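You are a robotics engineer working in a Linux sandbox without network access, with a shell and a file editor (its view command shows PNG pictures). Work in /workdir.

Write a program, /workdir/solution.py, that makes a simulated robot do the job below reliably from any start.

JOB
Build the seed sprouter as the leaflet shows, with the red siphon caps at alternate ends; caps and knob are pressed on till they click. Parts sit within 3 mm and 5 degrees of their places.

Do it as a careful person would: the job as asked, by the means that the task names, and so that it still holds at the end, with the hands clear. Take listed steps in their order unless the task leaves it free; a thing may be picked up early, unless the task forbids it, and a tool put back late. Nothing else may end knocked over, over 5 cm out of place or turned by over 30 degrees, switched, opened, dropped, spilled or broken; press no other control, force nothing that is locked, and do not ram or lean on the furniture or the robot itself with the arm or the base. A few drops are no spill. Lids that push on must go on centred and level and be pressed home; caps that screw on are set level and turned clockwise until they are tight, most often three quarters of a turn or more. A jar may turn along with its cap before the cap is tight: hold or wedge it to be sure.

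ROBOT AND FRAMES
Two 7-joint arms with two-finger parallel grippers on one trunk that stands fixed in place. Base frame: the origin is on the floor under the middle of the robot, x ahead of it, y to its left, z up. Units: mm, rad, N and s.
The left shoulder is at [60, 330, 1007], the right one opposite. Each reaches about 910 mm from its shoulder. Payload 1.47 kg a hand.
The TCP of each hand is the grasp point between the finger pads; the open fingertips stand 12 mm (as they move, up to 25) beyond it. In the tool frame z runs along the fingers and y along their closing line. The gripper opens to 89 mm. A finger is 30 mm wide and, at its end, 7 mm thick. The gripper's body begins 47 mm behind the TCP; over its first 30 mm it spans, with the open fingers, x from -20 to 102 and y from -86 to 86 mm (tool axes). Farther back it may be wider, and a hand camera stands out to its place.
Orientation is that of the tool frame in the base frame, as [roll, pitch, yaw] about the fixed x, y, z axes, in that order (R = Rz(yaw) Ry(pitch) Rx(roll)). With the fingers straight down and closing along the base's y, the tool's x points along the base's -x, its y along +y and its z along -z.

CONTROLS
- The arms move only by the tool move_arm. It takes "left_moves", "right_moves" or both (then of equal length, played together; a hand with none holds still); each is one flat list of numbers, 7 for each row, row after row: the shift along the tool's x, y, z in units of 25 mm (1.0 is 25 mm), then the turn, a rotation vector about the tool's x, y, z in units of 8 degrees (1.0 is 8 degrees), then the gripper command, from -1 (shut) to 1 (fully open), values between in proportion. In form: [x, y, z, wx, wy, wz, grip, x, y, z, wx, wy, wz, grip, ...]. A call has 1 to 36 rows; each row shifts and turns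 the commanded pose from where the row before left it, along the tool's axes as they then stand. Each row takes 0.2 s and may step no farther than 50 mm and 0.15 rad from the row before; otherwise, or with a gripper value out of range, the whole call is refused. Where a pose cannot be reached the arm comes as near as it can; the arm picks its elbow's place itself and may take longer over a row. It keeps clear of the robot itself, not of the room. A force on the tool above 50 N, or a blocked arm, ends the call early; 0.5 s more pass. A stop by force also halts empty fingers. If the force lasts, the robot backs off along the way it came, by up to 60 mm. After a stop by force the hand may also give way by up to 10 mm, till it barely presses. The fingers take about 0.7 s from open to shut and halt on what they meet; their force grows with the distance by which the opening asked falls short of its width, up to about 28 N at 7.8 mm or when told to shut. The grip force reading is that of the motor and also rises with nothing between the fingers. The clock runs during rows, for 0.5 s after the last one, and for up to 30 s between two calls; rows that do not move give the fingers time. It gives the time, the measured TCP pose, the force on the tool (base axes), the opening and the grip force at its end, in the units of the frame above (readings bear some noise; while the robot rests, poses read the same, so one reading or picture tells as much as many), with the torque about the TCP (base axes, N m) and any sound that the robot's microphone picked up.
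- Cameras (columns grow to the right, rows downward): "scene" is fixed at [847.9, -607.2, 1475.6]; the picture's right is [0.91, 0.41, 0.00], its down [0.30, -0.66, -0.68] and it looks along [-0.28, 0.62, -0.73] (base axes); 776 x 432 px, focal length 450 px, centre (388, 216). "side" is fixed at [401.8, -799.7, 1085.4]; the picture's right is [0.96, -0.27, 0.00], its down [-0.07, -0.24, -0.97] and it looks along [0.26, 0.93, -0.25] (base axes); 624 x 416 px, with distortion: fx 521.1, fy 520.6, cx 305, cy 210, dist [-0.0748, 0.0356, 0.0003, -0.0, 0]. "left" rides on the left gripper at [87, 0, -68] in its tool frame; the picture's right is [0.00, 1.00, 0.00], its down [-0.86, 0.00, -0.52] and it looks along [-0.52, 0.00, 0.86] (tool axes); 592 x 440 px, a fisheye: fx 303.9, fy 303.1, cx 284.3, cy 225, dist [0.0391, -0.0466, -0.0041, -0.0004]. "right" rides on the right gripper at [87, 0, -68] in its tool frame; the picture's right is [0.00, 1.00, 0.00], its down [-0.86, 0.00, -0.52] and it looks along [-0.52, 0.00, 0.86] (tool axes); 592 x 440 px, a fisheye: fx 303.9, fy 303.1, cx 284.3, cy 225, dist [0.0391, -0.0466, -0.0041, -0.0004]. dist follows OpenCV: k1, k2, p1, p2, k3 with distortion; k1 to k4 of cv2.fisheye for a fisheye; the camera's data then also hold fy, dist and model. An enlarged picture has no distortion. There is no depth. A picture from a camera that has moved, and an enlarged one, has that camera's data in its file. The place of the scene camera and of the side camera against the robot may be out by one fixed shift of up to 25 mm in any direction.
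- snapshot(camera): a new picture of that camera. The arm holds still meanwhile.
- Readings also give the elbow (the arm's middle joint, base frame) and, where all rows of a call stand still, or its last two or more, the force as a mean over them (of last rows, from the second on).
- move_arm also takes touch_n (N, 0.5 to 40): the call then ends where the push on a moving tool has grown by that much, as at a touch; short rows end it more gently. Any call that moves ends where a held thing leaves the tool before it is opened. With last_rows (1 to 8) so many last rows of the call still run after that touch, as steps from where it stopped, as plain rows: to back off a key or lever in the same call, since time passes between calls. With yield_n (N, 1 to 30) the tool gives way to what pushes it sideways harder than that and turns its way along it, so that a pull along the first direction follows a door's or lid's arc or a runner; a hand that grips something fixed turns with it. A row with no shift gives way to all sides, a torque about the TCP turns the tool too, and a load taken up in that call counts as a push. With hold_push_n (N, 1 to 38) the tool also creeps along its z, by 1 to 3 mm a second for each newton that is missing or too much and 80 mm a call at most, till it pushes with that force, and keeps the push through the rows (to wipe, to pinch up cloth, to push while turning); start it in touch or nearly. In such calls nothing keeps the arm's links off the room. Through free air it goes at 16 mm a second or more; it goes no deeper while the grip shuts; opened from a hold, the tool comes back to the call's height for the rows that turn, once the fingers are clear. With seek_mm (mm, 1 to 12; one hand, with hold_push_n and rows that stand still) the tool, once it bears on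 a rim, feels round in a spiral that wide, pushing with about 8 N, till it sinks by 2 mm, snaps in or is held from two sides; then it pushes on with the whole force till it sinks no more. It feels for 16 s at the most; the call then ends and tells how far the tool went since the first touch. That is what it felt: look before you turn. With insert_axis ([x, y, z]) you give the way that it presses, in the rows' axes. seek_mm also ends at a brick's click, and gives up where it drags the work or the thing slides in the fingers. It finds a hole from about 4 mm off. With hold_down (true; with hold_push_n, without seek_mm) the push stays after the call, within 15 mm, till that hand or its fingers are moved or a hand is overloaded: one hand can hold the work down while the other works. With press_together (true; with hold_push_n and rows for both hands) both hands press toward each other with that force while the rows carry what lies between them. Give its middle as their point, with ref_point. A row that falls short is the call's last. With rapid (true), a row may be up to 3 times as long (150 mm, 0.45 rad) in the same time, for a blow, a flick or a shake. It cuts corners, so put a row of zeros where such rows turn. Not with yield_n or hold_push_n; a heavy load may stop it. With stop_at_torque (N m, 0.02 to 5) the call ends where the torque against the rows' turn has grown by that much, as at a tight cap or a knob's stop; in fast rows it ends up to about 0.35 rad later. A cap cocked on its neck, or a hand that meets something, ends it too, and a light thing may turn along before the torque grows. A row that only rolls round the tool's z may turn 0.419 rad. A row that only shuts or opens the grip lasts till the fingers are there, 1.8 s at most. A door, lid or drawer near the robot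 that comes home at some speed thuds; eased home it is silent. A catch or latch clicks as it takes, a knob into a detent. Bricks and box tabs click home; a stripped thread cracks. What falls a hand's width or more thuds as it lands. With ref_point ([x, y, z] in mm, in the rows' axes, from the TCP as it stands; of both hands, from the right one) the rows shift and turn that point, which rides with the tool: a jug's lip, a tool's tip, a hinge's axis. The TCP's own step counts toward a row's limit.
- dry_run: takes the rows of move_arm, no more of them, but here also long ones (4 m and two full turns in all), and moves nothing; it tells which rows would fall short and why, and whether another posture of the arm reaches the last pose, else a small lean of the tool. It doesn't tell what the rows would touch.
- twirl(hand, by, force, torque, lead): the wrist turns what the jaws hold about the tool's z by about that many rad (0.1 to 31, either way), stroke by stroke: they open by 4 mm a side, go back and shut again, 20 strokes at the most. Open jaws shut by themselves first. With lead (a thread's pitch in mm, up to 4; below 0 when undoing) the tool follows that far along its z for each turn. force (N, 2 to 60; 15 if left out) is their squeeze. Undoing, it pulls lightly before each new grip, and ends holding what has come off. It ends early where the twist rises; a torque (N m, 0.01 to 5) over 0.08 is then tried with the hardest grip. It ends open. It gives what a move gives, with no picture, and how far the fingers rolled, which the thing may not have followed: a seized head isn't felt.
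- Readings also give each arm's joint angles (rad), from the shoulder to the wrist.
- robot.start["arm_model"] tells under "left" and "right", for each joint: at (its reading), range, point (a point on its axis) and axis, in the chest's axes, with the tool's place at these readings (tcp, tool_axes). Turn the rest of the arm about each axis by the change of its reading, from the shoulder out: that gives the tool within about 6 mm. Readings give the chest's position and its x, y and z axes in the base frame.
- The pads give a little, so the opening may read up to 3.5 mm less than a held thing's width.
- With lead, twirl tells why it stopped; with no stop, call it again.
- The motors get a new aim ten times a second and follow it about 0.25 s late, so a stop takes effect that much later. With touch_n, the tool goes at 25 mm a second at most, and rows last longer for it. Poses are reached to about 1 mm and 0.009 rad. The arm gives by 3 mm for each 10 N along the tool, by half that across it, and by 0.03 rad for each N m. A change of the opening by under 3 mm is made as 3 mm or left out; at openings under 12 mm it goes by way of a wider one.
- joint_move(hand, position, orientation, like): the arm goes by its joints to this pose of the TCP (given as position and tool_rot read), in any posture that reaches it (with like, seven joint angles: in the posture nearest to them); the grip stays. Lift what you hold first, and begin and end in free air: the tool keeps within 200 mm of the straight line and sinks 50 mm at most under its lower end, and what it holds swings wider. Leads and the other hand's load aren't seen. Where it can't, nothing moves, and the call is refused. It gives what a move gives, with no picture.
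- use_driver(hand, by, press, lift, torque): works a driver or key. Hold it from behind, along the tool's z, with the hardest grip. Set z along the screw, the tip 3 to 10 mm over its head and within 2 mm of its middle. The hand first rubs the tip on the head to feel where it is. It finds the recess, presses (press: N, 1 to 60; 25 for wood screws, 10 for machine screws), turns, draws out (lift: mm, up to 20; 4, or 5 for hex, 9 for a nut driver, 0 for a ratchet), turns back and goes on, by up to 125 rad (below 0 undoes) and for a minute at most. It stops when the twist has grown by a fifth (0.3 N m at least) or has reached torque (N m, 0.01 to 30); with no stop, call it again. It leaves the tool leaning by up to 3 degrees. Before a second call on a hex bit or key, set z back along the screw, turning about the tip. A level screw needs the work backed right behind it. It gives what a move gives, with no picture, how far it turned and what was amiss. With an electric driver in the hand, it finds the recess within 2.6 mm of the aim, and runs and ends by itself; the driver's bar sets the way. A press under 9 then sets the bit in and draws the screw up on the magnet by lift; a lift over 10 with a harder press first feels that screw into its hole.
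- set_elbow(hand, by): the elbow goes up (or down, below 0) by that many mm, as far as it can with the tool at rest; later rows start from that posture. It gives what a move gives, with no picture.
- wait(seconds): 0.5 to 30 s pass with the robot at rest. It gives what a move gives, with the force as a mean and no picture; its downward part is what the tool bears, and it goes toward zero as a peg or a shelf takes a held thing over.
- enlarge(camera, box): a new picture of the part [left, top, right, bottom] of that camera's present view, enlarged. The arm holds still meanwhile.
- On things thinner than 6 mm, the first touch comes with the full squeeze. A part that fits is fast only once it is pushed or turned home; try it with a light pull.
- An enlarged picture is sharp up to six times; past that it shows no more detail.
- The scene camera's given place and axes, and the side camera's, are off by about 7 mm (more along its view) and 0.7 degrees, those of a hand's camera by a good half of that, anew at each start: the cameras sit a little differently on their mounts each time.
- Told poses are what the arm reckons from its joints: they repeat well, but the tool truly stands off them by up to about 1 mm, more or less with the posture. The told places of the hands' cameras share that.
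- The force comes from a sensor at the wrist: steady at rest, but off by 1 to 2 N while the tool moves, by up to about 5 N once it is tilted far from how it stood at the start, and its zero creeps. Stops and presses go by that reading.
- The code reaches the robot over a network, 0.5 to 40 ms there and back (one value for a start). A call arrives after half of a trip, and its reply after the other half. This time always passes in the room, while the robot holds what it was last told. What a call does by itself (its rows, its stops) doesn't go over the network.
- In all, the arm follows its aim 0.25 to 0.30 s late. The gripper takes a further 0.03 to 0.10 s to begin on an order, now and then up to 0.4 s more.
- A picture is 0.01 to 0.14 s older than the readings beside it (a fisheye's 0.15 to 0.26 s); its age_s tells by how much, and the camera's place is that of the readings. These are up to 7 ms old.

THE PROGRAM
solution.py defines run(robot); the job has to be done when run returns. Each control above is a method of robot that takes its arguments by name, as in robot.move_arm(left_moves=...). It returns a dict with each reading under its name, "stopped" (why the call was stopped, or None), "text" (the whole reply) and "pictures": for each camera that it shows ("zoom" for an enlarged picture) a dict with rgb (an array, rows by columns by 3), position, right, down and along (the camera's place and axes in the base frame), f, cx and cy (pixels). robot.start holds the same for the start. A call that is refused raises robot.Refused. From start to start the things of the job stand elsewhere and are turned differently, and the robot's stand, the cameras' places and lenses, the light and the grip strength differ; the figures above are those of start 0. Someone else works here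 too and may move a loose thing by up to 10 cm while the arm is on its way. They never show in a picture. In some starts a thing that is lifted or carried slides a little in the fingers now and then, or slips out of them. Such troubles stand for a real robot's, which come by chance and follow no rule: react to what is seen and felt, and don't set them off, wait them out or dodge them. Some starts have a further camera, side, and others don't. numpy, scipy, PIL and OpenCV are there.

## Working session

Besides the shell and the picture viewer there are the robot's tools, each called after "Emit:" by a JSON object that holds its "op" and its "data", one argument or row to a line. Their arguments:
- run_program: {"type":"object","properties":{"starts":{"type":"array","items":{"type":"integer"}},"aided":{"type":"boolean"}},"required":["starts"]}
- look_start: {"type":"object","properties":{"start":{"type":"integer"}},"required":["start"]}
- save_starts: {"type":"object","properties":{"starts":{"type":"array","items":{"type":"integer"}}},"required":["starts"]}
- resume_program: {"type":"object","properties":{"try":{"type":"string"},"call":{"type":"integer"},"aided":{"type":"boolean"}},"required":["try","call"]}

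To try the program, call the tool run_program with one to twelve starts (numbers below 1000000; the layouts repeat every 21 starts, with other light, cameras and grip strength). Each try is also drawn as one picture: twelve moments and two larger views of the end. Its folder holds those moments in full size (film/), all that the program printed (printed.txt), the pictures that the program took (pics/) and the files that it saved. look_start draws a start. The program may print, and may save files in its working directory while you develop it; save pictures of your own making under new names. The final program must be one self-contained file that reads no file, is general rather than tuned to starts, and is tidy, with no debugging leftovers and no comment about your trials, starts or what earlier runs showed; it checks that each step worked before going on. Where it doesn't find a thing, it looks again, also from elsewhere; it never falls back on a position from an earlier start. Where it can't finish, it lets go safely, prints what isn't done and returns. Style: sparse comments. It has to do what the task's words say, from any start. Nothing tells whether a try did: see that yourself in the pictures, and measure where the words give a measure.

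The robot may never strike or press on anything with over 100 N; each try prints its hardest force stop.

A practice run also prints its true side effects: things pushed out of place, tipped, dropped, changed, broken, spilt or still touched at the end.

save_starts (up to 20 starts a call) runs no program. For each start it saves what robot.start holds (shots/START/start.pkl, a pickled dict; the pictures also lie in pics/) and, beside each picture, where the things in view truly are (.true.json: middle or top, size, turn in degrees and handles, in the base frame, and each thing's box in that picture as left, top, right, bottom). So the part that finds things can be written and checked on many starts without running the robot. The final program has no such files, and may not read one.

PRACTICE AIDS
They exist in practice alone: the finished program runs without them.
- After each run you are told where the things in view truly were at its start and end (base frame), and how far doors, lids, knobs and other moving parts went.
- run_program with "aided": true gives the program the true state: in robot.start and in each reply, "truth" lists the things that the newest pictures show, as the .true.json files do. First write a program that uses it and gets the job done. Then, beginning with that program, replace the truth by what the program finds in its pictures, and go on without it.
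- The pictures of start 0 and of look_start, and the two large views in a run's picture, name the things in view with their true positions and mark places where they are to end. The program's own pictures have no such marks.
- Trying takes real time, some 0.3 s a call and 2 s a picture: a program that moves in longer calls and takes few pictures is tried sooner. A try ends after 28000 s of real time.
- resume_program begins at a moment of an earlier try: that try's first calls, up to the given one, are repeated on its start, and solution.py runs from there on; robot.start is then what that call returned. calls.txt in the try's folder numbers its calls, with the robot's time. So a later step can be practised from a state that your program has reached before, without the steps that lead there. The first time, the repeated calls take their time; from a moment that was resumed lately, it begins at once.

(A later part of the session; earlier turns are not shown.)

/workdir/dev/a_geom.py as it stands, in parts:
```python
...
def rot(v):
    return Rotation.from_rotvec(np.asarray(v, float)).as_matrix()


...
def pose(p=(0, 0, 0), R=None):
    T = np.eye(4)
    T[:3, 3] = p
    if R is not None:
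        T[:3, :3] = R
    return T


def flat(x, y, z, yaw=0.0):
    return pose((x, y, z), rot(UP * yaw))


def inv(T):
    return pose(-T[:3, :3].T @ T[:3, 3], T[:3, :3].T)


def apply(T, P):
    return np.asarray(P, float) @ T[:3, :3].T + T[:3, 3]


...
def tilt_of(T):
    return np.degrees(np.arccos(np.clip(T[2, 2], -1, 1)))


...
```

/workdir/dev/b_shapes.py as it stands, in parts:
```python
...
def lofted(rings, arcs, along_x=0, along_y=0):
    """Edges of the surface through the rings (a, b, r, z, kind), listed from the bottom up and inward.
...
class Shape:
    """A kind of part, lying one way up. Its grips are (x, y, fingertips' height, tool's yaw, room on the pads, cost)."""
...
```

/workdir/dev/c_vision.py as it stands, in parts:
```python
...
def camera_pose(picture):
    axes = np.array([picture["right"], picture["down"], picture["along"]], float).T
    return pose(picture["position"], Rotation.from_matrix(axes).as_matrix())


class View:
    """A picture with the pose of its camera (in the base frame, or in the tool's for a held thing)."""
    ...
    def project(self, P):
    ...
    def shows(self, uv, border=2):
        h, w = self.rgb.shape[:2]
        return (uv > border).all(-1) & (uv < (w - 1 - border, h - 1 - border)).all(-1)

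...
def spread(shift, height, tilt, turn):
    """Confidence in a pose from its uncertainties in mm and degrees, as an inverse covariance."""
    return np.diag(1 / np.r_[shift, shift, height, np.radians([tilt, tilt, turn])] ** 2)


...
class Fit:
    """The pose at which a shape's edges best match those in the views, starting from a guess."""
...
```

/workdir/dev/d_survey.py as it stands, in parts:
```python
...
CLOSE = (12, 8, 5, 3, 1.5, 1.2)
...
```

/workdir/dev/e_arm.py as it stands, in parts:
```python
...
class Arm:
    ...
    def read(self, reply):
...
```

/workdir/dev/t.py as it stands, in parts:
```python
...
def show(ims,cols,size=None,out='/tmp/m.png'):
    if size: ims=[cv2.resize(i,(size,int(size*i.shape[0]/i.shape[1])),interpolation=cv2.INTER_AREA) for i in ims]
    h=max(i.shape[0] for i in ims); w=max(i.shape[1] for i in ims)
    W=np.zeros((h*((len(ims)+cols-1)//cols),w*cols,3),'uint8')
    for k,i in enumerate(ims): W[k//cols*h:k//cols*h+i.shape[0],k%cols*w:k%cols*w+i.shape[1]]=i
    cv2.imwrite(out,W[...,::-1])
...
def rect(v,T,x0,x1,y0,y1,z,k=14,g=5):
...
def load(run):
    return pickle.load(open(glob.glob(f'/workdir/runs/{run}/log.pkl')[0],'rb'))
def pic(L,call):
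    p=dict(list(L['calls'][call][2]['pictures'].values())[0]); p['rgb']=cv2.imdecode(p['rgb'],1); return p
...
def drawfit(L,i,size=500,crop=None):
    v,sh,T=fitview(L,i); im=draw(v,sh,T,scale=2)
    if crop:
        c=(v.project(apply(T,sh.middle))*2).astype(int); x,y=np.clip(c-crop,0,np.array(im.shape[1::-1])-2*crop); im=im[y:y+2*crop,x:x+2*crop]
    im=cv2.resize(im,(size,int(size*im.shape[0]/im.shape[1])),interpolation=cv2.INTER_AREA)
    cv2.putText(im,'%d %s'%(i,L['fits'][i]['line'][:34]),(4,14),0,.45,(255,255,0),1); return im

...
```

```bash
cd /workdir; grep -v ' move ' runs/014_start14/notes.txt | cut -c1-230 | awk '$1>335' | head -60; echo; grep -v ' move ' runs/014_start9/notes.txt | cut -c1-200 | awk '$1>140' | head -60
```

```text
336 refit lid 0 0.68 108 [628.2 310.5 756.8] [-0.5 0.3 -0.3 -0.1 0.3 -0.1] <82>
338 stack water tank 0.76 160 [578.0 90.2 890.3] [0.5 0.1 -0.0 0.2 0.0 -0.2] <83>
338 take lid left 0.34 [628.2 310.7 790.3]
340 refit lid 0 0.73 102 [628.5 310.7 757.0] [0.3 -0.0 0.2 -0.2 -0.0 0.1] <84>
343 felt 0.17 757.19 [0.4 -0.6 0.2]
344 gripped 8.20 [0.2 -0.6 0.0] [0.2 0.3 0.2 0.3 -0.0 0.0]
347 load lid 0.60 101.27 92 8.20 [0.4 -0.2 -0.4 -0.4 -0.7 -0.0] <85>
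347 load lid 0.60 105.64 92 8.20 [0.4 -0.2 -0.6 -0.3 -1.2 0.0] <86>
351 touch lid [-0.2 0.1 -0.1] [0.1 -0.5 0.7]
351 pressed lid True [-0.2 0.1 -0.1] [0.1 -0.5 0.7]
351 plumb [0.1 -0.5]
358 check lid 0.57 103 [-1.8 0.5 -0.1 0.1 0.6 0.0] <87>
361 sides 0.16 [28.5 80.7] 44.23
361 refit knob 1 0.73 56 [742.1 -286.3 743.2] [1.1 -1.9 1.5 -0.5 0.4 0.0] <88>
363 refit knob 1 0.71 55 [741.7 -285.5 742.9] [-0.3 0.8 -0.3 0.1 -0.1 -0.0] <89>
363 take knob right 0.42 [744.3 -276.1 771.0]
365 refit knob 1 0.74 57 [742.0 -285.2 742.8] [0.3 0.3 -0.1 0.1 -0.1 -0.0] <90>
368 felt -2.76 740.03 [-0.2 0.0 0.7]
370 gripped 25.70 [-0.2 0.0 2.2] [-0.2 0.2 -0.3 -0.2 0.0 0.0]
373 load knob 0.29 24.31 57 25.70 [1.4 -0.0 0.2 0.3 -0.7 0.0] <91>
373 load knob 0.29 29.80 56 25.70 [1.7 0.0 -0.1 0.4 -1.0 0.0] <92>
376 put [559.4 -129.5 758.9] [0.2 0.0 0.4]
380 sides 1.09 [21.2 27.5] 17.80
380 refit knob 0 0.29 34 [558.9 -131.2 755.8] [-0.5 -1.6 2.0 0.0 0.0 0.0] <93>
382 unwind right [-0.4 0.1 -0.2 -0.1 -0.1 -0.0] [0.0 0.0 0.0 0.0 0.0 0.0 0.0] None
384 refit knob 0 0.00 40 [558.9 -131.2 755.9] [-0.0 0.0 0.1 -0.0 -0.0 0.0] <94>
384 TROUBLE the knob is not where it was seen
401 find_stack 0.67 [577.3 88.5 922.9]
401 survey [673.8 170.4 737.8] ((knob [557.0 -134.0 746.0] 0.29))
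403 sides 1.28 [0.0 0.0] 0.00
403 refit knob 0 0.00 40 [556.9 -133.8 746.2] [0.0 0.0 0.0 0.1 -0.2 -0.0] <95>
403 TROUBLE the knob is not where it was seen
420 find_stack 0.66 [577.4 88.4 922.9]
420 survey [673.8 170.4 737.8] ((knob [559.0 -130.0 755.0] 0.26))
422 sides 0.78 [0.0 0.0] 0.00
422 refit knob 0 0.00 40 [558.7 -130.4 755.9] [0.0 -0.0 1.3 0.2 0.1 0.0] <96>
422 TROUBLE the knob is not where it was seen
439 find_stack 0.66 [577.1 88.2 922.8]
439 survey [673.8 170.4 737.8] ((knob [558.0 -132.0 751.0] 0.28))
441 sides 0.82 [0.0 0.0] 0.00
441 refit knob 0 0.00 40 [557.6 -132.3 755.9] [-0.0 0.0 5.1 -0.2 -0.1 -0.0] <97>
441 TROUBLE the knob is not where it was seen
449 unwind right [-0.1 -0.0 0.5 -0.1 -0.1 -0.0] [0.0 0.0 0.0 0.0 0.0 0.0 0.0] None
459 find_stack 0.65 [577.3 88.3 923.1]
459 survey [673.8 170.4 737.8] ((knob [557.0 -133.0 749.0] 0.28))
461 sides 1.32 [0.0 0.0] 0.00
461 refit knob 0 0.00 40 [557.3 -133.4 748.5] [0.0 0.0 0.0 0.0 -0.2 -0.0] <98>
461 TROUBLE the knob is not where it was seen
465 unwind left [0.6 -0.2 0.4 -0.0 0.1 0.0] [0.0 0.0 0.0 0.0 0.0 0.0 0.0] None

142 refit seed tray 0 0.73 126 [740.2 288.8 756.0] [-2.8 -0.2 -0.1 0.1 1.0 -0.1] <27>
145 gripped 2.70 [-0.3 -0.1 0.4] [0.0 0.1 0.1 0.1 0.2 -0.2]
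148 load seed tray 0.69 138.62 100 2.70 [0.2 -0.1 -0.2 -0.1 0.1 0.0] <28>
148 load seed tray 0.68 139.06 100 2.70 [0.3 -0.1 -0.4 -0.2 0.1 -0.0] <29>
153 touch seed tray [0.2 -0.6 -0.9] [-0.1 -0.4 0.6]
153 pressed seed tray True [0.2 -0.6 -0.9] [-0.1 -0.4 0.6]
153 plumb [-0.5 -2.0]
160 check seed tray 0.73 150 [-1.2 0.2 -0.2 -0.0 0.6 0.3] <30>
163 refit divider 0 0.72 61 [734.0 -195.3 756.1] [-1.3 -2.8 0.5 -0.5 2.6 0.0] <31>
163 take divider right 8.08 [730.5 -195.3 793.5]
165 refit divider 0 0.71 58 [734.1 -195.6 756.4] [-0.2 -0.1 0.3 -0.1 -0.1 -0.0] <32>
170 gripped 2.70 [0.4 0.0 0.2] [-0.3 -0.1 -1.0 -0.3 0.0 -0.3]
172 TROUBLE the right hand was stopped on its way
179 unwind right [-0.3 0.1 -0.2 0.0 0.0 -0.0] [0.0 0.0 0.0 0.0 0.0 0.0 0.0] None
189 find_stack 0.45 [577.3 101.5 823.8]
189 survey [673.5 119.7 740.4] ((seed tray [827.0 479.0 750.0] 0.55) (water tank [663.0 515.0 754.0] 0.54) (lid [730.0 -47.0 756.0] 0.53) (divider [649.0 -21.0 761.0] 0.51) (divider [731.0 -240.0 754.
192 refit divider 1 0.82 30 [648.3 -22.0 761.8] [-0.9 0.7 0.5 -2.7 1.6 -0.3] <33>
192 take divider right 28.00 [649.9 -25.3 791.6]
194 refit divider 1 0.78 46 [648.5 -21.7 760.8] [0.3 -0.1 -1.0 2.0 0.2 -0.1] <34>
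197 TROUBLE the fingers did not come down beside the divider
213 find_stack 0.46 [577.3 101.6 823.9]
213 survey [673.5 119.7 740.4] ((seed tray [827.0 479.0 751.0] 0.56) (water tank [663.0 515.0 755.0] 0.55) (lid [730.0 -47.0 757.0] 0.55) (divider [640.0 -19.0 761.0] 0.47) (divider [730.0 -241.0 754.
216 refit divider 1 0.78 30 [649.4 -19.5 762.8] [-1.0 -9.0 0.8 0.5 1.1 -0.2] <35>
218 refit divider 1 0.79 30 [648.9 -19.3 762.4] [0.2 0.5 -0.4 -1.7 0.8 0.0] <36>
218 take divider right 0.97 [676.9 -17.8 793.1]
220 refit divider 1 0.83 39 [649.3 -19.4 762.2] [-0.1 -0.4 -0.2 0.3 0.1 -0.2] <37>
223 gripped 0.00 [0.2 0.0 0.3] [0.0 -1.2 -0.0 0.2 -0.2 -0.3]
224 TROUBLE the fingers missed the divider
240 find_stack 0.44 [577.2 101.9 823.2]
240 survey [673.5 119.7 740.4] ((seed tray [827.0 480.0 751.0] 0.55) (water tank [663.0 516.0 755.0] 0.54) (lid [732.0 -56.0 755.0] 0.54) (divider [648.0 -29.0 761.0] 0.50) (divider [731.0 -241.0 753.
243 refit divider 1 0.78 30 [648.3 -29.3 762.6] [-0.6 -0.8 2.0 -0.3 1.8 -0.2] <38>
245 refit divider 1 0.81 36 [647.4 -29.2 761.3] [0.1 0.9 -1.2 -2.0 0.5 0.0] <39>
245 take divider right 15.50 [668.2 -29.1 791.4]
247 refit divider 1 0.79 39 [647.7 -29.6 761.9] [-0.5 -0.3 0.5 0.7 0.6 -0.0] <40>
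250 gripped 0.00 [-0.7 -0.1 1.7] [-0.6 -0.5 -0.6 -0.2 0.0 0.0]
251 TROUBLE the fingers missed the divider
267 find_stack 0.44 [577.3 101.2 823.9]
267 survey [673.5 119.7 740.4] ((seed tray [827.0 479.0 750.0] 0.55) (water tank [663.0 515.0 754.0] 0.55) (lid [736.0 -69.0 756.0] 0.55) (divider [641.0 -52.0 758.0] 0.55) (divider [731.0 -241.0 754.
270 refit divider 1 0.84 28 [644.6 -53.2 757.3] [-0.1 -3.9 -0.7 -1.7 4.7 0.1] <41>
270 take divider right 47.00 [644.6 -67.4 785.7]
272 refit divider 1 0.74 17 [644.5 -53.8 757.0] [-0.6 -0.1 -0.3 0.0 -0.0 -0.0] <42>
275 gripped 0.00 [-0.2 -0.3 4.0] [0.7 -0.0 -0.4 -0.1 -0.0 -0.0]
276 TROUBLE the fingers missed the divider
280 unwind right [-0.3 -0.3 0.2 0.1 -0.2 0.0] [0.0 0.0 0.0 0.0 0.0 0.0 0.0] None
```

View /workdir/runs/014_start14/film.png

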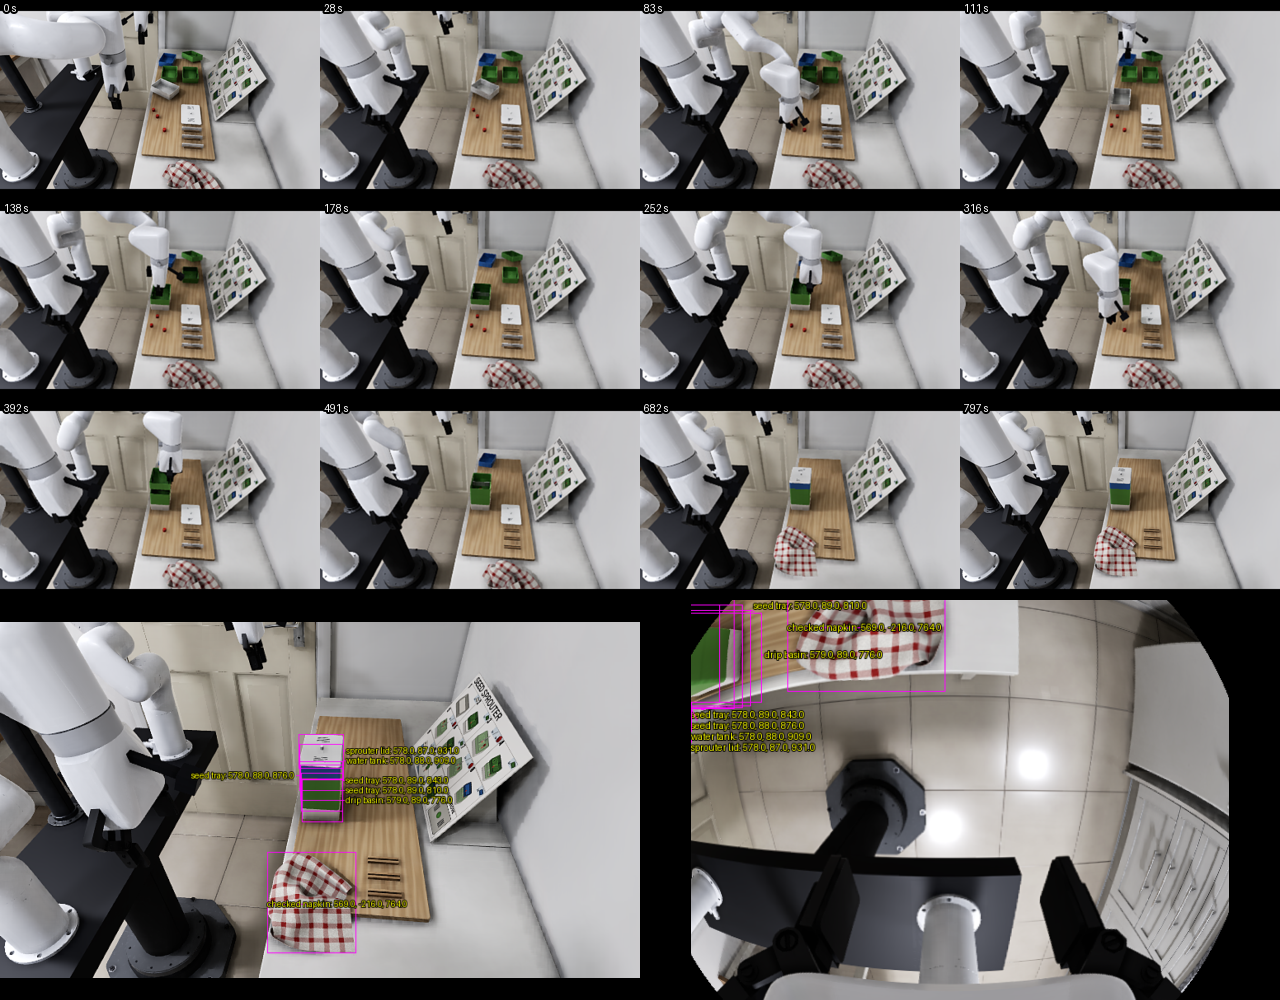

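```bash
cd /workdir/dev; cat > /tmp/v.py <<'EOF'
exec(open('/workdir/dev/t.py').read())
L=load('014_start14')
show([drawfit(L,i,500) for i in (88,89,90,91,93,94)],3)
for n in L['notes']:
    w=n.split()
    if w and w[0].isdigit() and 362<int(w[0])<380: print(n[:200])
EOF
python3 /tmp/v.py; grep -A3 -B12 'TROUBLE the right hand was stopped' /workdir/runs/014_start9/notes.txt | cut -c1-250;  grep -B12 'TROUBLE the divider did' /workdir/runs/014_start9/notes.txt | cut -c1-250
```

```text
363 refit knob 1 0.71 55 [741.7 -285.5 742.9] [-0.3 0.8 -0.3 0.1 -0.1 -0.0] <89>
363 take knob right 0.42 [744.3 -276.1 771.0]
364 move right [744.3 -276.1 801.0] [-1.2 1.9 1.1 -0.2 0.1 0.1] [0.1 0.1 0.0] 41.30  {}
365 refit knob 1 0.74 57 [742.0 -285.2 742.8] [0.3 0.3 -0.1 0.1 -0.1 -0.0] <90>
366 move right [743.0 -274.2 802.0] [-1.2 1.9 1.1 -0.3 0.1 0.2] [-0.2 -0.1 0.0] 41.30  {}
367 move right [743.0 -274.2 780.0] [-0.9 2.0 1.2 -0.3 0.1 0.2] [-0.2 0.2 0.2] 41.30  {touch_n: 6}
368 move right [743.0 -274.2 763.1] [-0.6 2.3 -0.0 -0.2 0.1 0.2] [-0.2 0.0 0.7] 41.30 stopped in row 12 (right hand): the force on the tool changed by as mu {touch_n: 3}
368 felt -2.76 740.03 [-0.2 0.0 0.7]
369 move right [742.5 -274.7 768.1] [-1.2 2.1 0.5 -0.3 0.1 0.2] [-0.2 0.2 0.0] 41.30  {}
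370 move right [742.5 -274.7 768.1] [-0.8 2.5 -0.4 -0.4 0.1 0.2] [-0.2 0.0 2.2] 25.70  {}
370 gripped 25.70 [-0.2 0.0 2.2] [-0.2 0.2 -0.3 -0.2 0.0 0.0]
371 move right [742.5 -274.7 798.1] [-1.0 1.9 0.7 -0.3 0.1 0.2] [-0.1 0.2 -0.3] 25.70  {}
372 move right [567.0 -125.1 819.6] [1.0 2.5 0.4 0.1 -0.0 0.1] [0.0 0.1 0.0] 25.70  {}
373 load knob 0.29 24.31 57 25.70 [1.4 -0.0 0.2 0.3 -0.7 0.0] <91>
373 load knob 0.29 29.80 56 25.70 [1.7 0.0 -0.1 0.4 -1.0 0.0] <92>
374 move right [563.5 -124.2 810.1] [0.7 2.5 0.4 0.1 0.3 0.3] [-0.2 0.0 -0.2] 25.70  {}
375 move right [563.5 -124.2 790.1] [1.1 2.4 0.5 0.1 0.3 0.3] [-0.2 0.1 0.3] 25.70  {touch_n: 5}
376 move right [563.5 -124.2 768.1] [1.3 2.5 0.1 0.1 0.2 0.3] [0.2 0.0 0.4] 25.70 stopped in row 5 (right hand): the force on the tool changed by as muc {touch_n: 3.00}
376 put [559.4 -129.5 758.9] [0.2 0.0 0.4]
377 move right [563.5 -124.2 785.0] [1.3 2.5 0.1 0.1 0.3 0.3] [-0.1 0.0 0.1] 41.00  {}
378 move right [563.5 -124.2 820.0] [1.2 2.6 0.5 0.1 0.3 0.3] [0.0 0.1 -0.1] 41.00  {}
379 move right [524.7 -129.6 856.9] [1.9 1.9 0.5 0.2 0.1 0.1] [-0.2 -0.3 0.3] 41.00  {}
163 refit divider 0 0.72 61 [734.0 -195.3 756.1] [-1.3 -2.8 0.5 -0.5 2.6 0.0] <31>
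163 take divider right 8.08 [730.5 -195.3 793.5]
164 move right [730.5 -195.3 823.5] [-0.3 -1.6 -0.4 0.2 0.2 -0.2] [0.3 -0.1 0.2] 14.90  {}
165 refit divider 0 0.71 58 [734.1 -195.6 756.4] [-0.2 -0.1 0.3 -0.1 -0.1 -0.0] <32>
166 move right [730.8 -197.1 823.4] [-1.3 -1.7 -0.9 0.4 0.4 -0.5] [0.1 -0.2 0.1] 14.90  {}
167 move right [731.8 -197.3 823.1] [-0.5 -1.5 -0.3 0.5 -0.0 -0.2] [0.2 -0.1 0.2] 14.90  {}
168 move right [731.0 -197.1 823.5] [-0.7 -1.7 -1.0 0.1 -0.0 0.0] [0.4 0.2 0.1] 14.90  {}
169 move right [731.0 -197.1 793.5] [-0.8 -1.7 -1.2 0.1 -0.0 0.0] [0.0 0.1 0.5] 14.90  {touch_n: 6}
170 move right [731.0 -197.1 793.5] [-0.8 -1.6 -1.3 0.2 -0.0 -0.4] [0.4 0.0 0.2] 2.70  {}
170 gripped 2.70 [0.4 0.0 0.2] [-0.3 -0.1 -1.0 -0.3 0.0 -0.3]
171 move right [731.0 -197.1 833.5] [-0.6 -1.1 -0.8 0.2 -0.0 -0.4] [0.2 -0.3 0.2] 2.70  {}
172 move right [575.2 101.6 918.3] [-0.7 1.0 -1.6 0.3 0.0 -0.2] [0.3 0.0 0.3] 0.00 stopped in row 10 (right hand): the held thing left the tool; the comm {}
172 TROUBLE the right hand was stopped on its way
173 move right [624.0 8.1 963.5] [-0.9 1.4 -1.5 0.1 0.0 -0.1] [0.3 0.0 0.2] 0.00  {}
174 move right [520.9 -219.5 1026.9] [0.1 0.8 -0.7 0.3 -0.0 -0.1] [0.1 0.1 0.5] 88.80  {}
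176 move right [620.9 -99.5 1026.9] [-0.1 0.6 -1.1 0.3 -0.0 -0.1] [0.0 -0.1 0.1] 88.80  {}
59 check seed tray 0.77 149 [1.2 -0.2 -0.3 0.1 -0.6 0.1] <9>
60 move left [380.0 330.0 1057.1] [-0.1 -0.1 0.8 -0.2 0.1 0.0] [-0.4 0.1 -0.2] 18.10  {}
61 move right [709.1 -141.6 860.0] [-0.2 -0.2 0.7 0.1 0.0 -0.2] [0.1 -0.1 0.3] 59.90  {}
62 refit divider 0 0.57 61 [733.2 -151.5 754.4] [1.2 -1.3 0.6 0.7 -4.1 0.2] <10>
62 take divider right 7.25 [730.5 -149.8 791.8]
63 move right [730.5 -149.8 821.8] [0.2 -0.6 -0.1 -0.0 -0.0 -0.2] [0.3 0.2 0.5] 15.70  {}
64 refit divider 0 0.74 59 [734.2 -150.4 756.1] [1.1 -1.0 1.8 -1.5 -2.8 0.1] <11>
65 move right [730.4 -151.0 823.4] [-0.3 -0.3 -0.1 -0.1 0.1 -0.2] [0.4 0.0 -0.1] 15.70  {}
66 move right [730.4 -151.0 793.4] [0.2 -0.4 0.5 -0.1 0.1 -0.2] [0.3 -0.2 0.3] 15.70  {touch_n: 6}
67 move right [730.4 -151.0 793.4] [0.2 -0.5 0.4 -0.1 0.2 -0.2] [0.1 -0.3 0.3] 2.70  {}
67 gripped 2.70 [0.1 -0.3 0.3] [0.1 0.0 0.5 -0.0 0.2 0.0]
68 move right [730.4 -151.0 833.4] [-0.0 -0.5 -0.6 -0.1 0.2 -0.2] [0.5 0.1 0.5] 0.00 stopped in row 5 (right hand): the held thing left the tool; the comma {}
68 TROUBLE the divider did not come up
```

View /tmp/m.png

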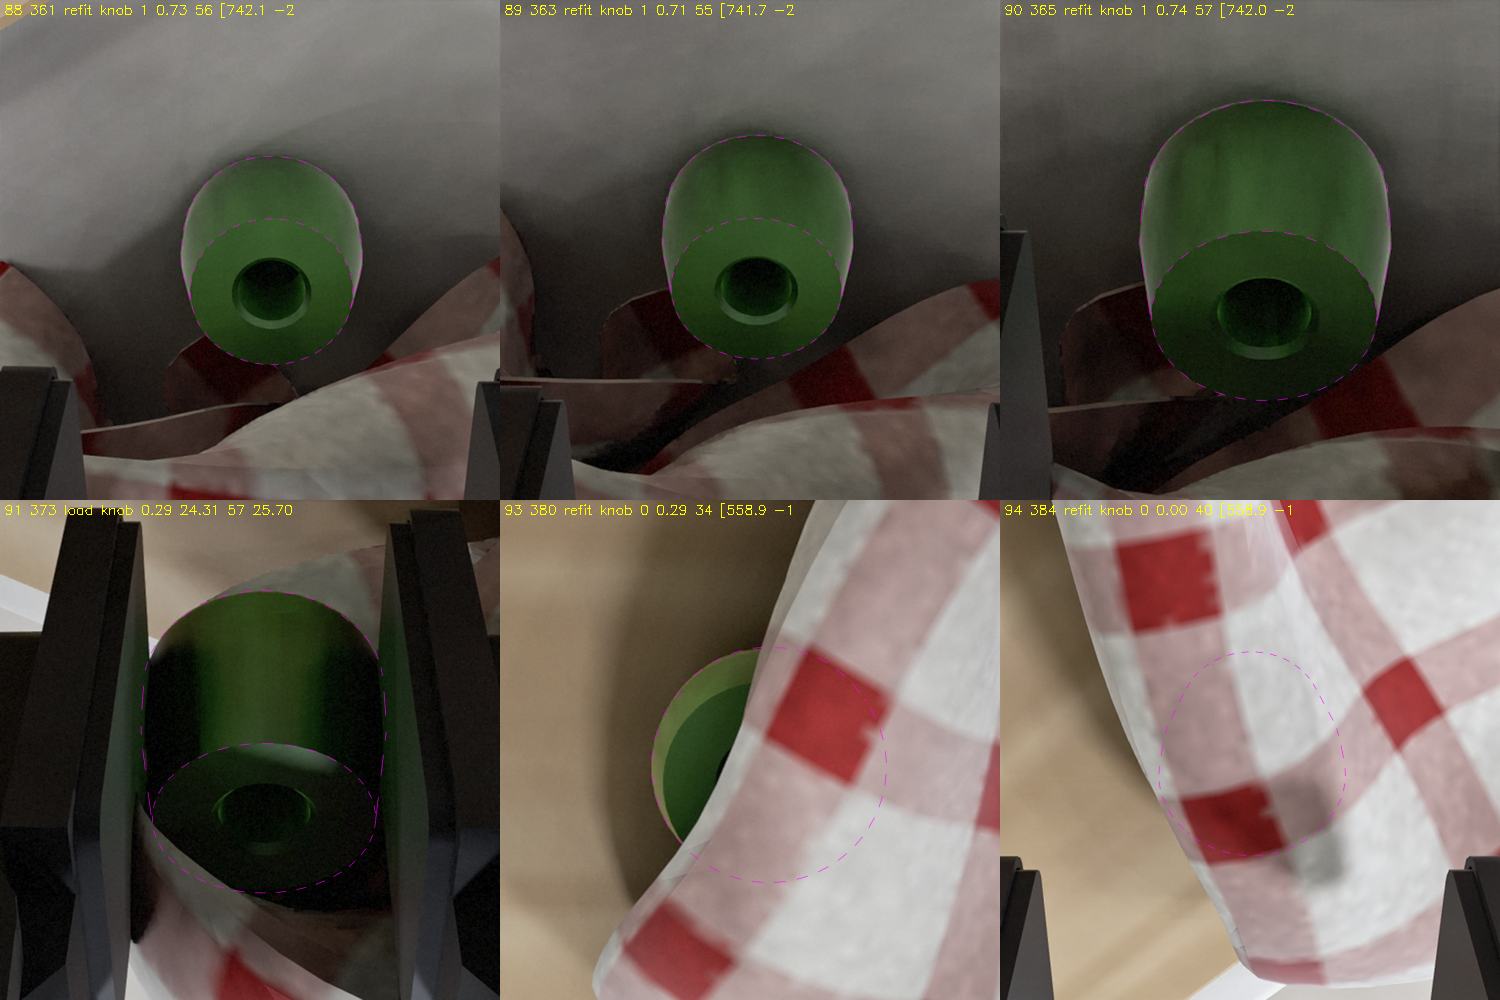

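```bash
cd /workdir/dev; cat > /tmp/v.py <<'EOF'
exec(open('/workdir/dev/t.py').read())
L=load('014_start9')
show([drawfit(L,i,500) for i in (33,34,35,37,41,42)],3)
last=None
for k,c in enumerate(L['calls']):
    if k>170:
        t=[t for t in c[2].get('truth',[]) if t['name']=='divider' and t['centre'][2]<790 and t['centre'][0]<720]
        if t and t[0]['centre']!=last: print(k+1,{a:t[0][a] for a in ('centre','yaw','tilt','size','foot_top_z')}); last=t[0]['centre']
for n in L['notes']:
    w=n.split()
    if w and w[0].isdigit() and (192<int(w[0])<198 or 218<int(w[0])<224): print(n[:200])
print(L['calls'][171][2]['text'][:900])
EOF
python3 /tmp/v.py
```

```text
172 {'centre': [648.0, -22.0, 762.0], 'yaw': -179.0, 'tilt': 90, 'size': [3.0, 89.0, 24.0], 'foot_top_z': [756.0, 769.0]}
197 {'centre': [649.0, -21.0, 761.0], 'yaw': 180.0, 'tilt': 90, 'size': [3.0, 89.0, 24.0], 'foot_top_z': [756.0, 767.0]}
198 {'centre': [648.0, -19.0, 762.0], 'yaw': 180.0, 'tilt': 90, 'size': [3.0, 89.0, 24.0], 'foot_top_z': [756.0, 769.0]}
223 {'centre': [647.0, -19.0, 762.0], 'yaw': 178.0, 'tilt': 91, 'size': [3.0, 89.0, 24.0], 'foot_top_z': [756.0, 768.0]}
224 {'centre': [647.0, -29.0, 762.0], 'yaw': -179.0, 'tilt': 90, 'size': [3.0, 89.0, 24.0], 'foot_top_z': [756.0, 768.0]}
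250 {'centre': [645.0, -41.0, 762.0], 'yaw': 171.0, 'tilt': 90, 'size': [3.0, 89.0, 24.0], 'foot_top_z': [756.0, 768.0]}
251 {'centre': [644.0, -53.0, 757.0], 'yaw': 169.0, 'tilt': 90, 'size': [3.0, 89.0, 24.0], 'foot_top_z': [756.0, 759.0]}
275 {'centre': [648.0, -52.0, 757.0], 'yaw': -109.0, 'tilt': 90, 'size': [3.0, 89.0, 24.0], 'foot_top_z': [756.0, 759.0]}
276 {'centre': [652.0, -53.0, 757.0], 'yaw': -87.0, 'tilt': 90, 'size': [3.0, 89.0, 24.0], 'foot_top_z': [756.0, 759.0]}
193 move right [649.9 -25.3 821.6] [-0.8 -0.8 0.2 0.0 -0.2 -0.1] [0.2 -0.2 0.5] 39.20  {}
194 refit divider 1 0.78 46 [648.5 -21.7 760.8] [0.3 -0.1 -1.0 2.0 0.2 -0.1] <34>
195 move right [650.9 -25.9 820.4] [-0.5 0.4 0.6 0.1 0.2 0.1] [0.0 -0.2 0.4] 39.20  {}
196 move right [651.9 -25.3 820.9] [-0.6 -0.1 0.1 0.2 -0.1 0.3] [0.4 -0.4 0.4] 39.20  {}
197 move right [651.9 -25.3 790.9] [0.1 -0.8 -0.1 0.2 -0.1 0.3] [0.5 -0.3 1.1] 39.20 stopped in row 7 (right hand): the force on the tool changed by as muc {touch_n: 6}
197 TROUBLE the fingers did not come down beside the divider
219 move right [676.9 -17.8 823.1] [0.6 1.0 0.8 -0.0 -0.0 0.4] [0.4 -0.2 0.4] 39.20  {}
220 refit divider 1 0.83 39 [649.3 -19.4 762.2] [-0.1 -0.4 -0.2 0.3 0.1 -0.2] <37>
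221 move right [676.8 -16.9 823.6] [1.0 0.5 0.8 0.1 -0.2 0.1] [0.0 -0.1 0.3] 39.20  {}
222 move right [676.8 -16.9 793.6] [0.7 -0.1 0.8 0.1 -0.2 0.1] [0.0 -0.2 0.5] 39.20  {touch_n: 6}
223 move right [676.8 -16.9 793.6] [0.6 -0.2 0.8 0.1 -0.2 0.1] [0.2 0.0 0.3] 0.00  {}
223 gripped 0.00 [0.2 0.0 0.3] [0.0 -1.2 -0.0 0.2 -0.2 -0.3]
t: 298.7
left_position: [380.9, 329.9, 1056.7]
left_tool_rot: [3.136, -0.176, 0.0]
left_contact_force: [-0.4, -0.2, 0.0]
left_moment: [0.03, -0.09, -0.02]
left_finger_gap: 18.1
left_grasp_force: 0.0
left_joint angles: [0.084, -0.698, -0.065, 2.431, -0.044, 1.232, 0.042]
left_elbow: [-87.0, 346.1, 1265.1]
right_position: [623.1, 7.1, 925.0]
right_tool_rot: [-3.14, -0.141, 0.005]
right_contact_force: [0.3, 0.0, 0.3]
right_moment: [-0.01, 0.05, 0.01]
right_finger_gap: 0.0
right_grasp_force: 20.9
right_joint angles: [0.778, 0.604, -0.298, 1.386, 0.112, 1.054, 0.487]
right_elbow: [219.0, -194.9, 1220.0]
right joints allow a turn about the tool's z of: [2.793, -3.84]
chest position: [-0.2, -0.0, 1007.1]
chest axes: [[1.0, 0.0, 0.0], [0.0, 1.0, 0.0], [0.0, 0.0, 1.0]]
stopped in row 10 (right hand): the held thing left the tool; the commanded pose is now the measured one
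```

View /tmp/m.png

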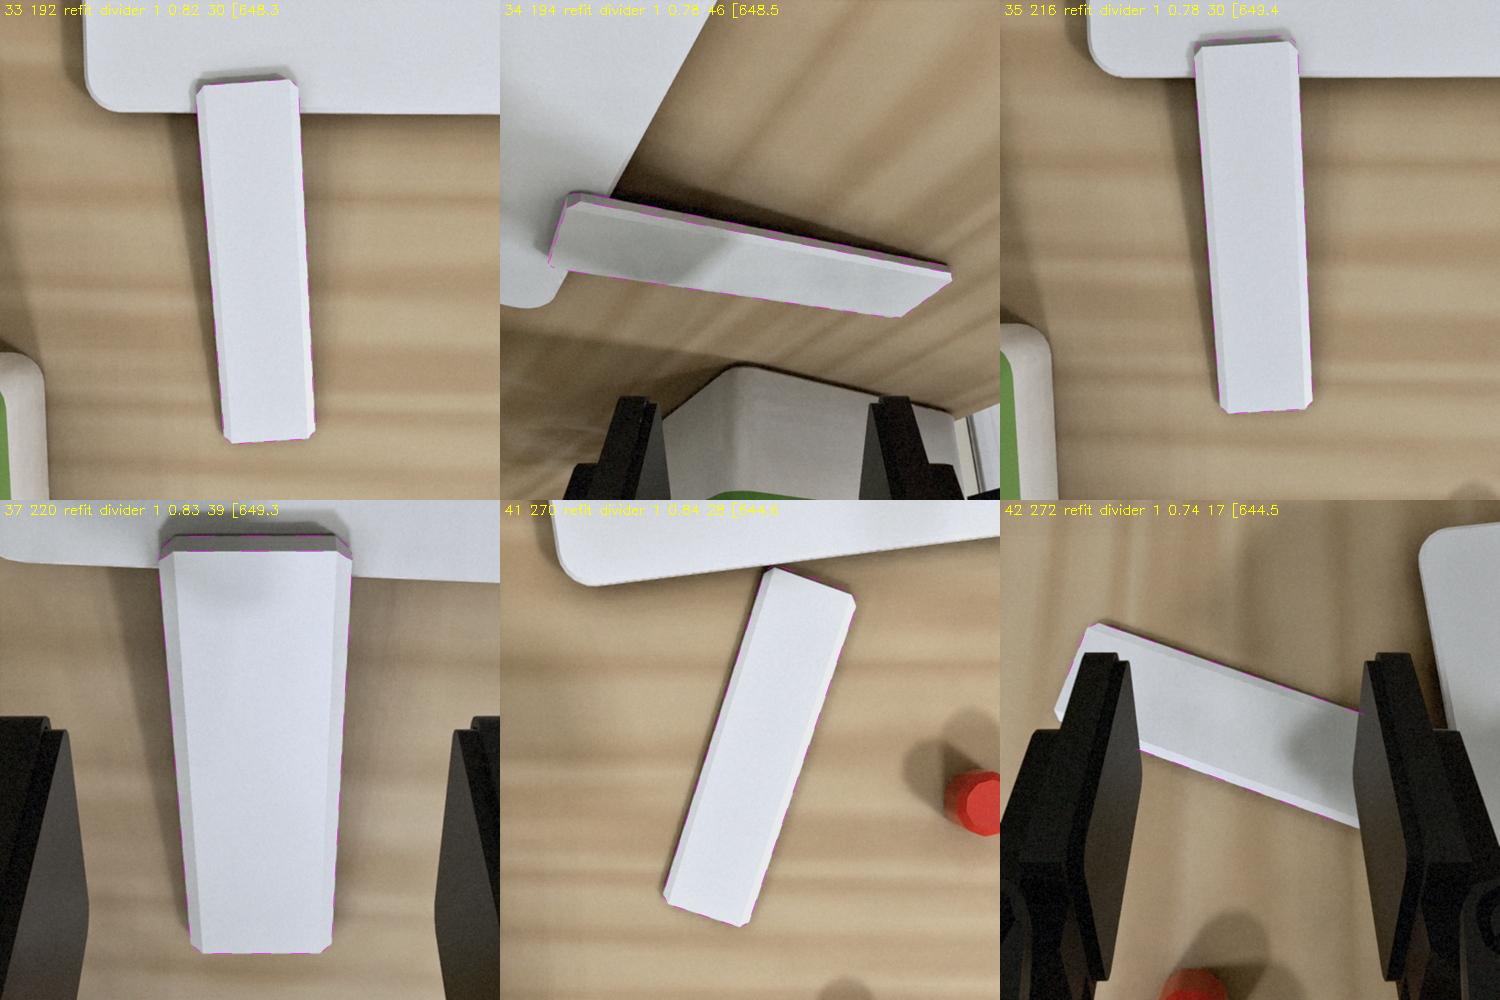

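```bash
cd /workdir/dev; cat > /tmp/v.py <<'EOF'
exec(open('/workdir/dev/t.py').read())
ims=[]
for run,k0 in (('009_start16',330),('008_start1',294)):
    L=load(run); best=[]
    for k,c in enumerate(L['calls']):
        if k>k0 and c[0] in('snapshot','enlarge'):
            t=[t for t in c[2].get('truth',[]) if t['name']=='sprouter lid']
            if t:
                p=pic(L,k); v=View(p,camera_pose(p)); uv=v.project(np.array(t[0]['centre']))
                if v.shows(uv,60): 
                    s=np.linalg.norm(v.project(np.array(t[0]['centre'])+(0,10,0))-uv)
                    best.append((s,k,uv,v,t[0]))
    best.sort(key=lambda b:-b[0])
    print(run,[(round(b[0]),b[1]) for b in best],best[0][4])
    for s,k,uv,v,t in best[:3]:
        n=int(s*20); im=cv2.getRectSubPix(v.rgb,(n,n),tuple(map(float,uv))); ims.append(cv2.resize((255*(im/im.max())**1.3).astype('uint8'),(500,500),interpolation=cv2.INTER_CUBIC))
show(ims,3)
EOF
python3 /tmp/v.py
```

```text
009_start16 [(8, 352), (8, 336), (8, 368), (7, 371), (7, 355), (7, 339), (7, 350), (7, 334), (7, 366), (6, 373), (6, 341), (6, 357), (4, 375), (4, 343), (4, 359)] {'name': 'sprouter lid', 'centre': [739.0, 35.0, 765.0], 'size': [136.0, 96.0, 19.0], 'yaw': -62.0, 'tilt': 180, 'foot_top_z': [756.0, 775.0]}
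008_start1 [(25, 351), (25, 331), (25, 311), (8, 339), (8, 319), (8, 299), (8, 317), (8, 337), (8, 297), (7, 302), (7, 342), (7, 322), (6, 315), (6, 335), (6, 295), (5, 304), (5, 344), (5, 324)] {'name': 'sprouter lid', 'centre': [683.0, -48.0, 766.0], 'size': [136.0, 96.0, 19.0], 'yaw': -138.0, 'tilt': 168, 'foot_top_z': [746.0, 786.0]}
```

View /tmp/m.png

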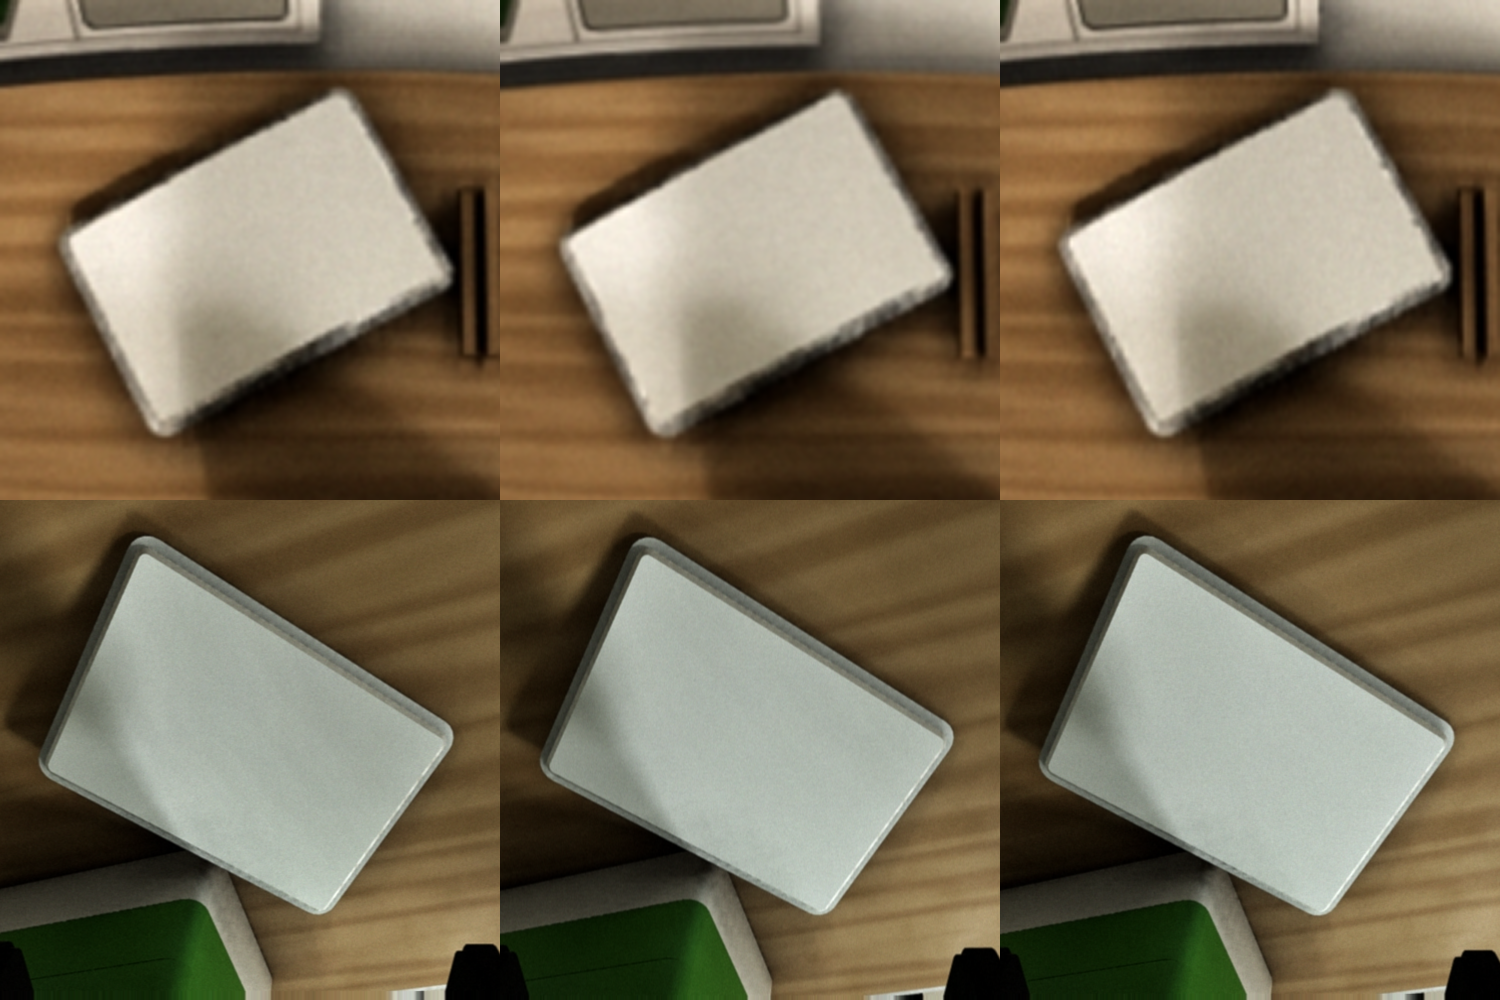

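```bash
cd /workdir/dev; cat > /tmp/v.py <<'EOF'
exec(open('/workdir/dev/t.py').read())
L=load('008_start1')
p=pic(L,351); v=View(p,camera_pose(p))
sh=Shape('x','white',(68,48),8,lofted([(68,48,8,11,'sharp'),(68,48,8,14,'sharp')],3,10,7))
best=None
for lean in ((0,0,0),(12,0,0),(-12,0,0)):
    g=flat(683,-48,756,np.radians(-138))@pose(R=rot(np.radians(lean)))
    for dy in (0,np.pi/2):
      g=flat(683,-48,756,np.radians(-138)+dy)@pose(R=rot(np.radians(lean)))
      f=Fit([v],sh,g,spread(8,6,5,8),CLOSE)
      print(lean,dy,f.score,f.pose[:3,3],tilt_of(f.pose))
      if best is None or f.merit>best.merit: best=f
T=best.pose
print(apply(inv(T),v.eye))
a=rect(v,T,30,75,-55,55,19,k=8); b=rect(v,T,-75,-30,-55,55,19,k=8); c=rect(v,T,30,75,-55,55,14,k=8); d=rect(v,T,-75,-30,-55,55,14,k=8)
show([b,a,d,c],4)
EOF
python3 /tmp/v.py
```

```text
(0, 0, 0) 0 0.861644065188057 [681.44 -43.65 752.81] 11.434245197254704
(0, 0, 0) 1.5707963267948966 0.1578814903022319 [692.41 -56.09 753.49] 1.8760567542211966
(12, 0, 0) 0 0.8613619854305246 [681.45 -43.67 752.84] 11.361767530674195
(12, 0, 0) 1.5707963267948966 0.15332597626789243 [689.14 -59.23 753.27] 6.404313827613672
(-12, 0, 0) 0 0.8619378060814896 [681.43 -43.65 752.79] 11.48983177651328
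(-12, 0, 0) 1.5707963267948966 0.16073967722925236 [692.19 -55.76 751.06] 9.462288283489215
[-22.17  45.   217.86]
```

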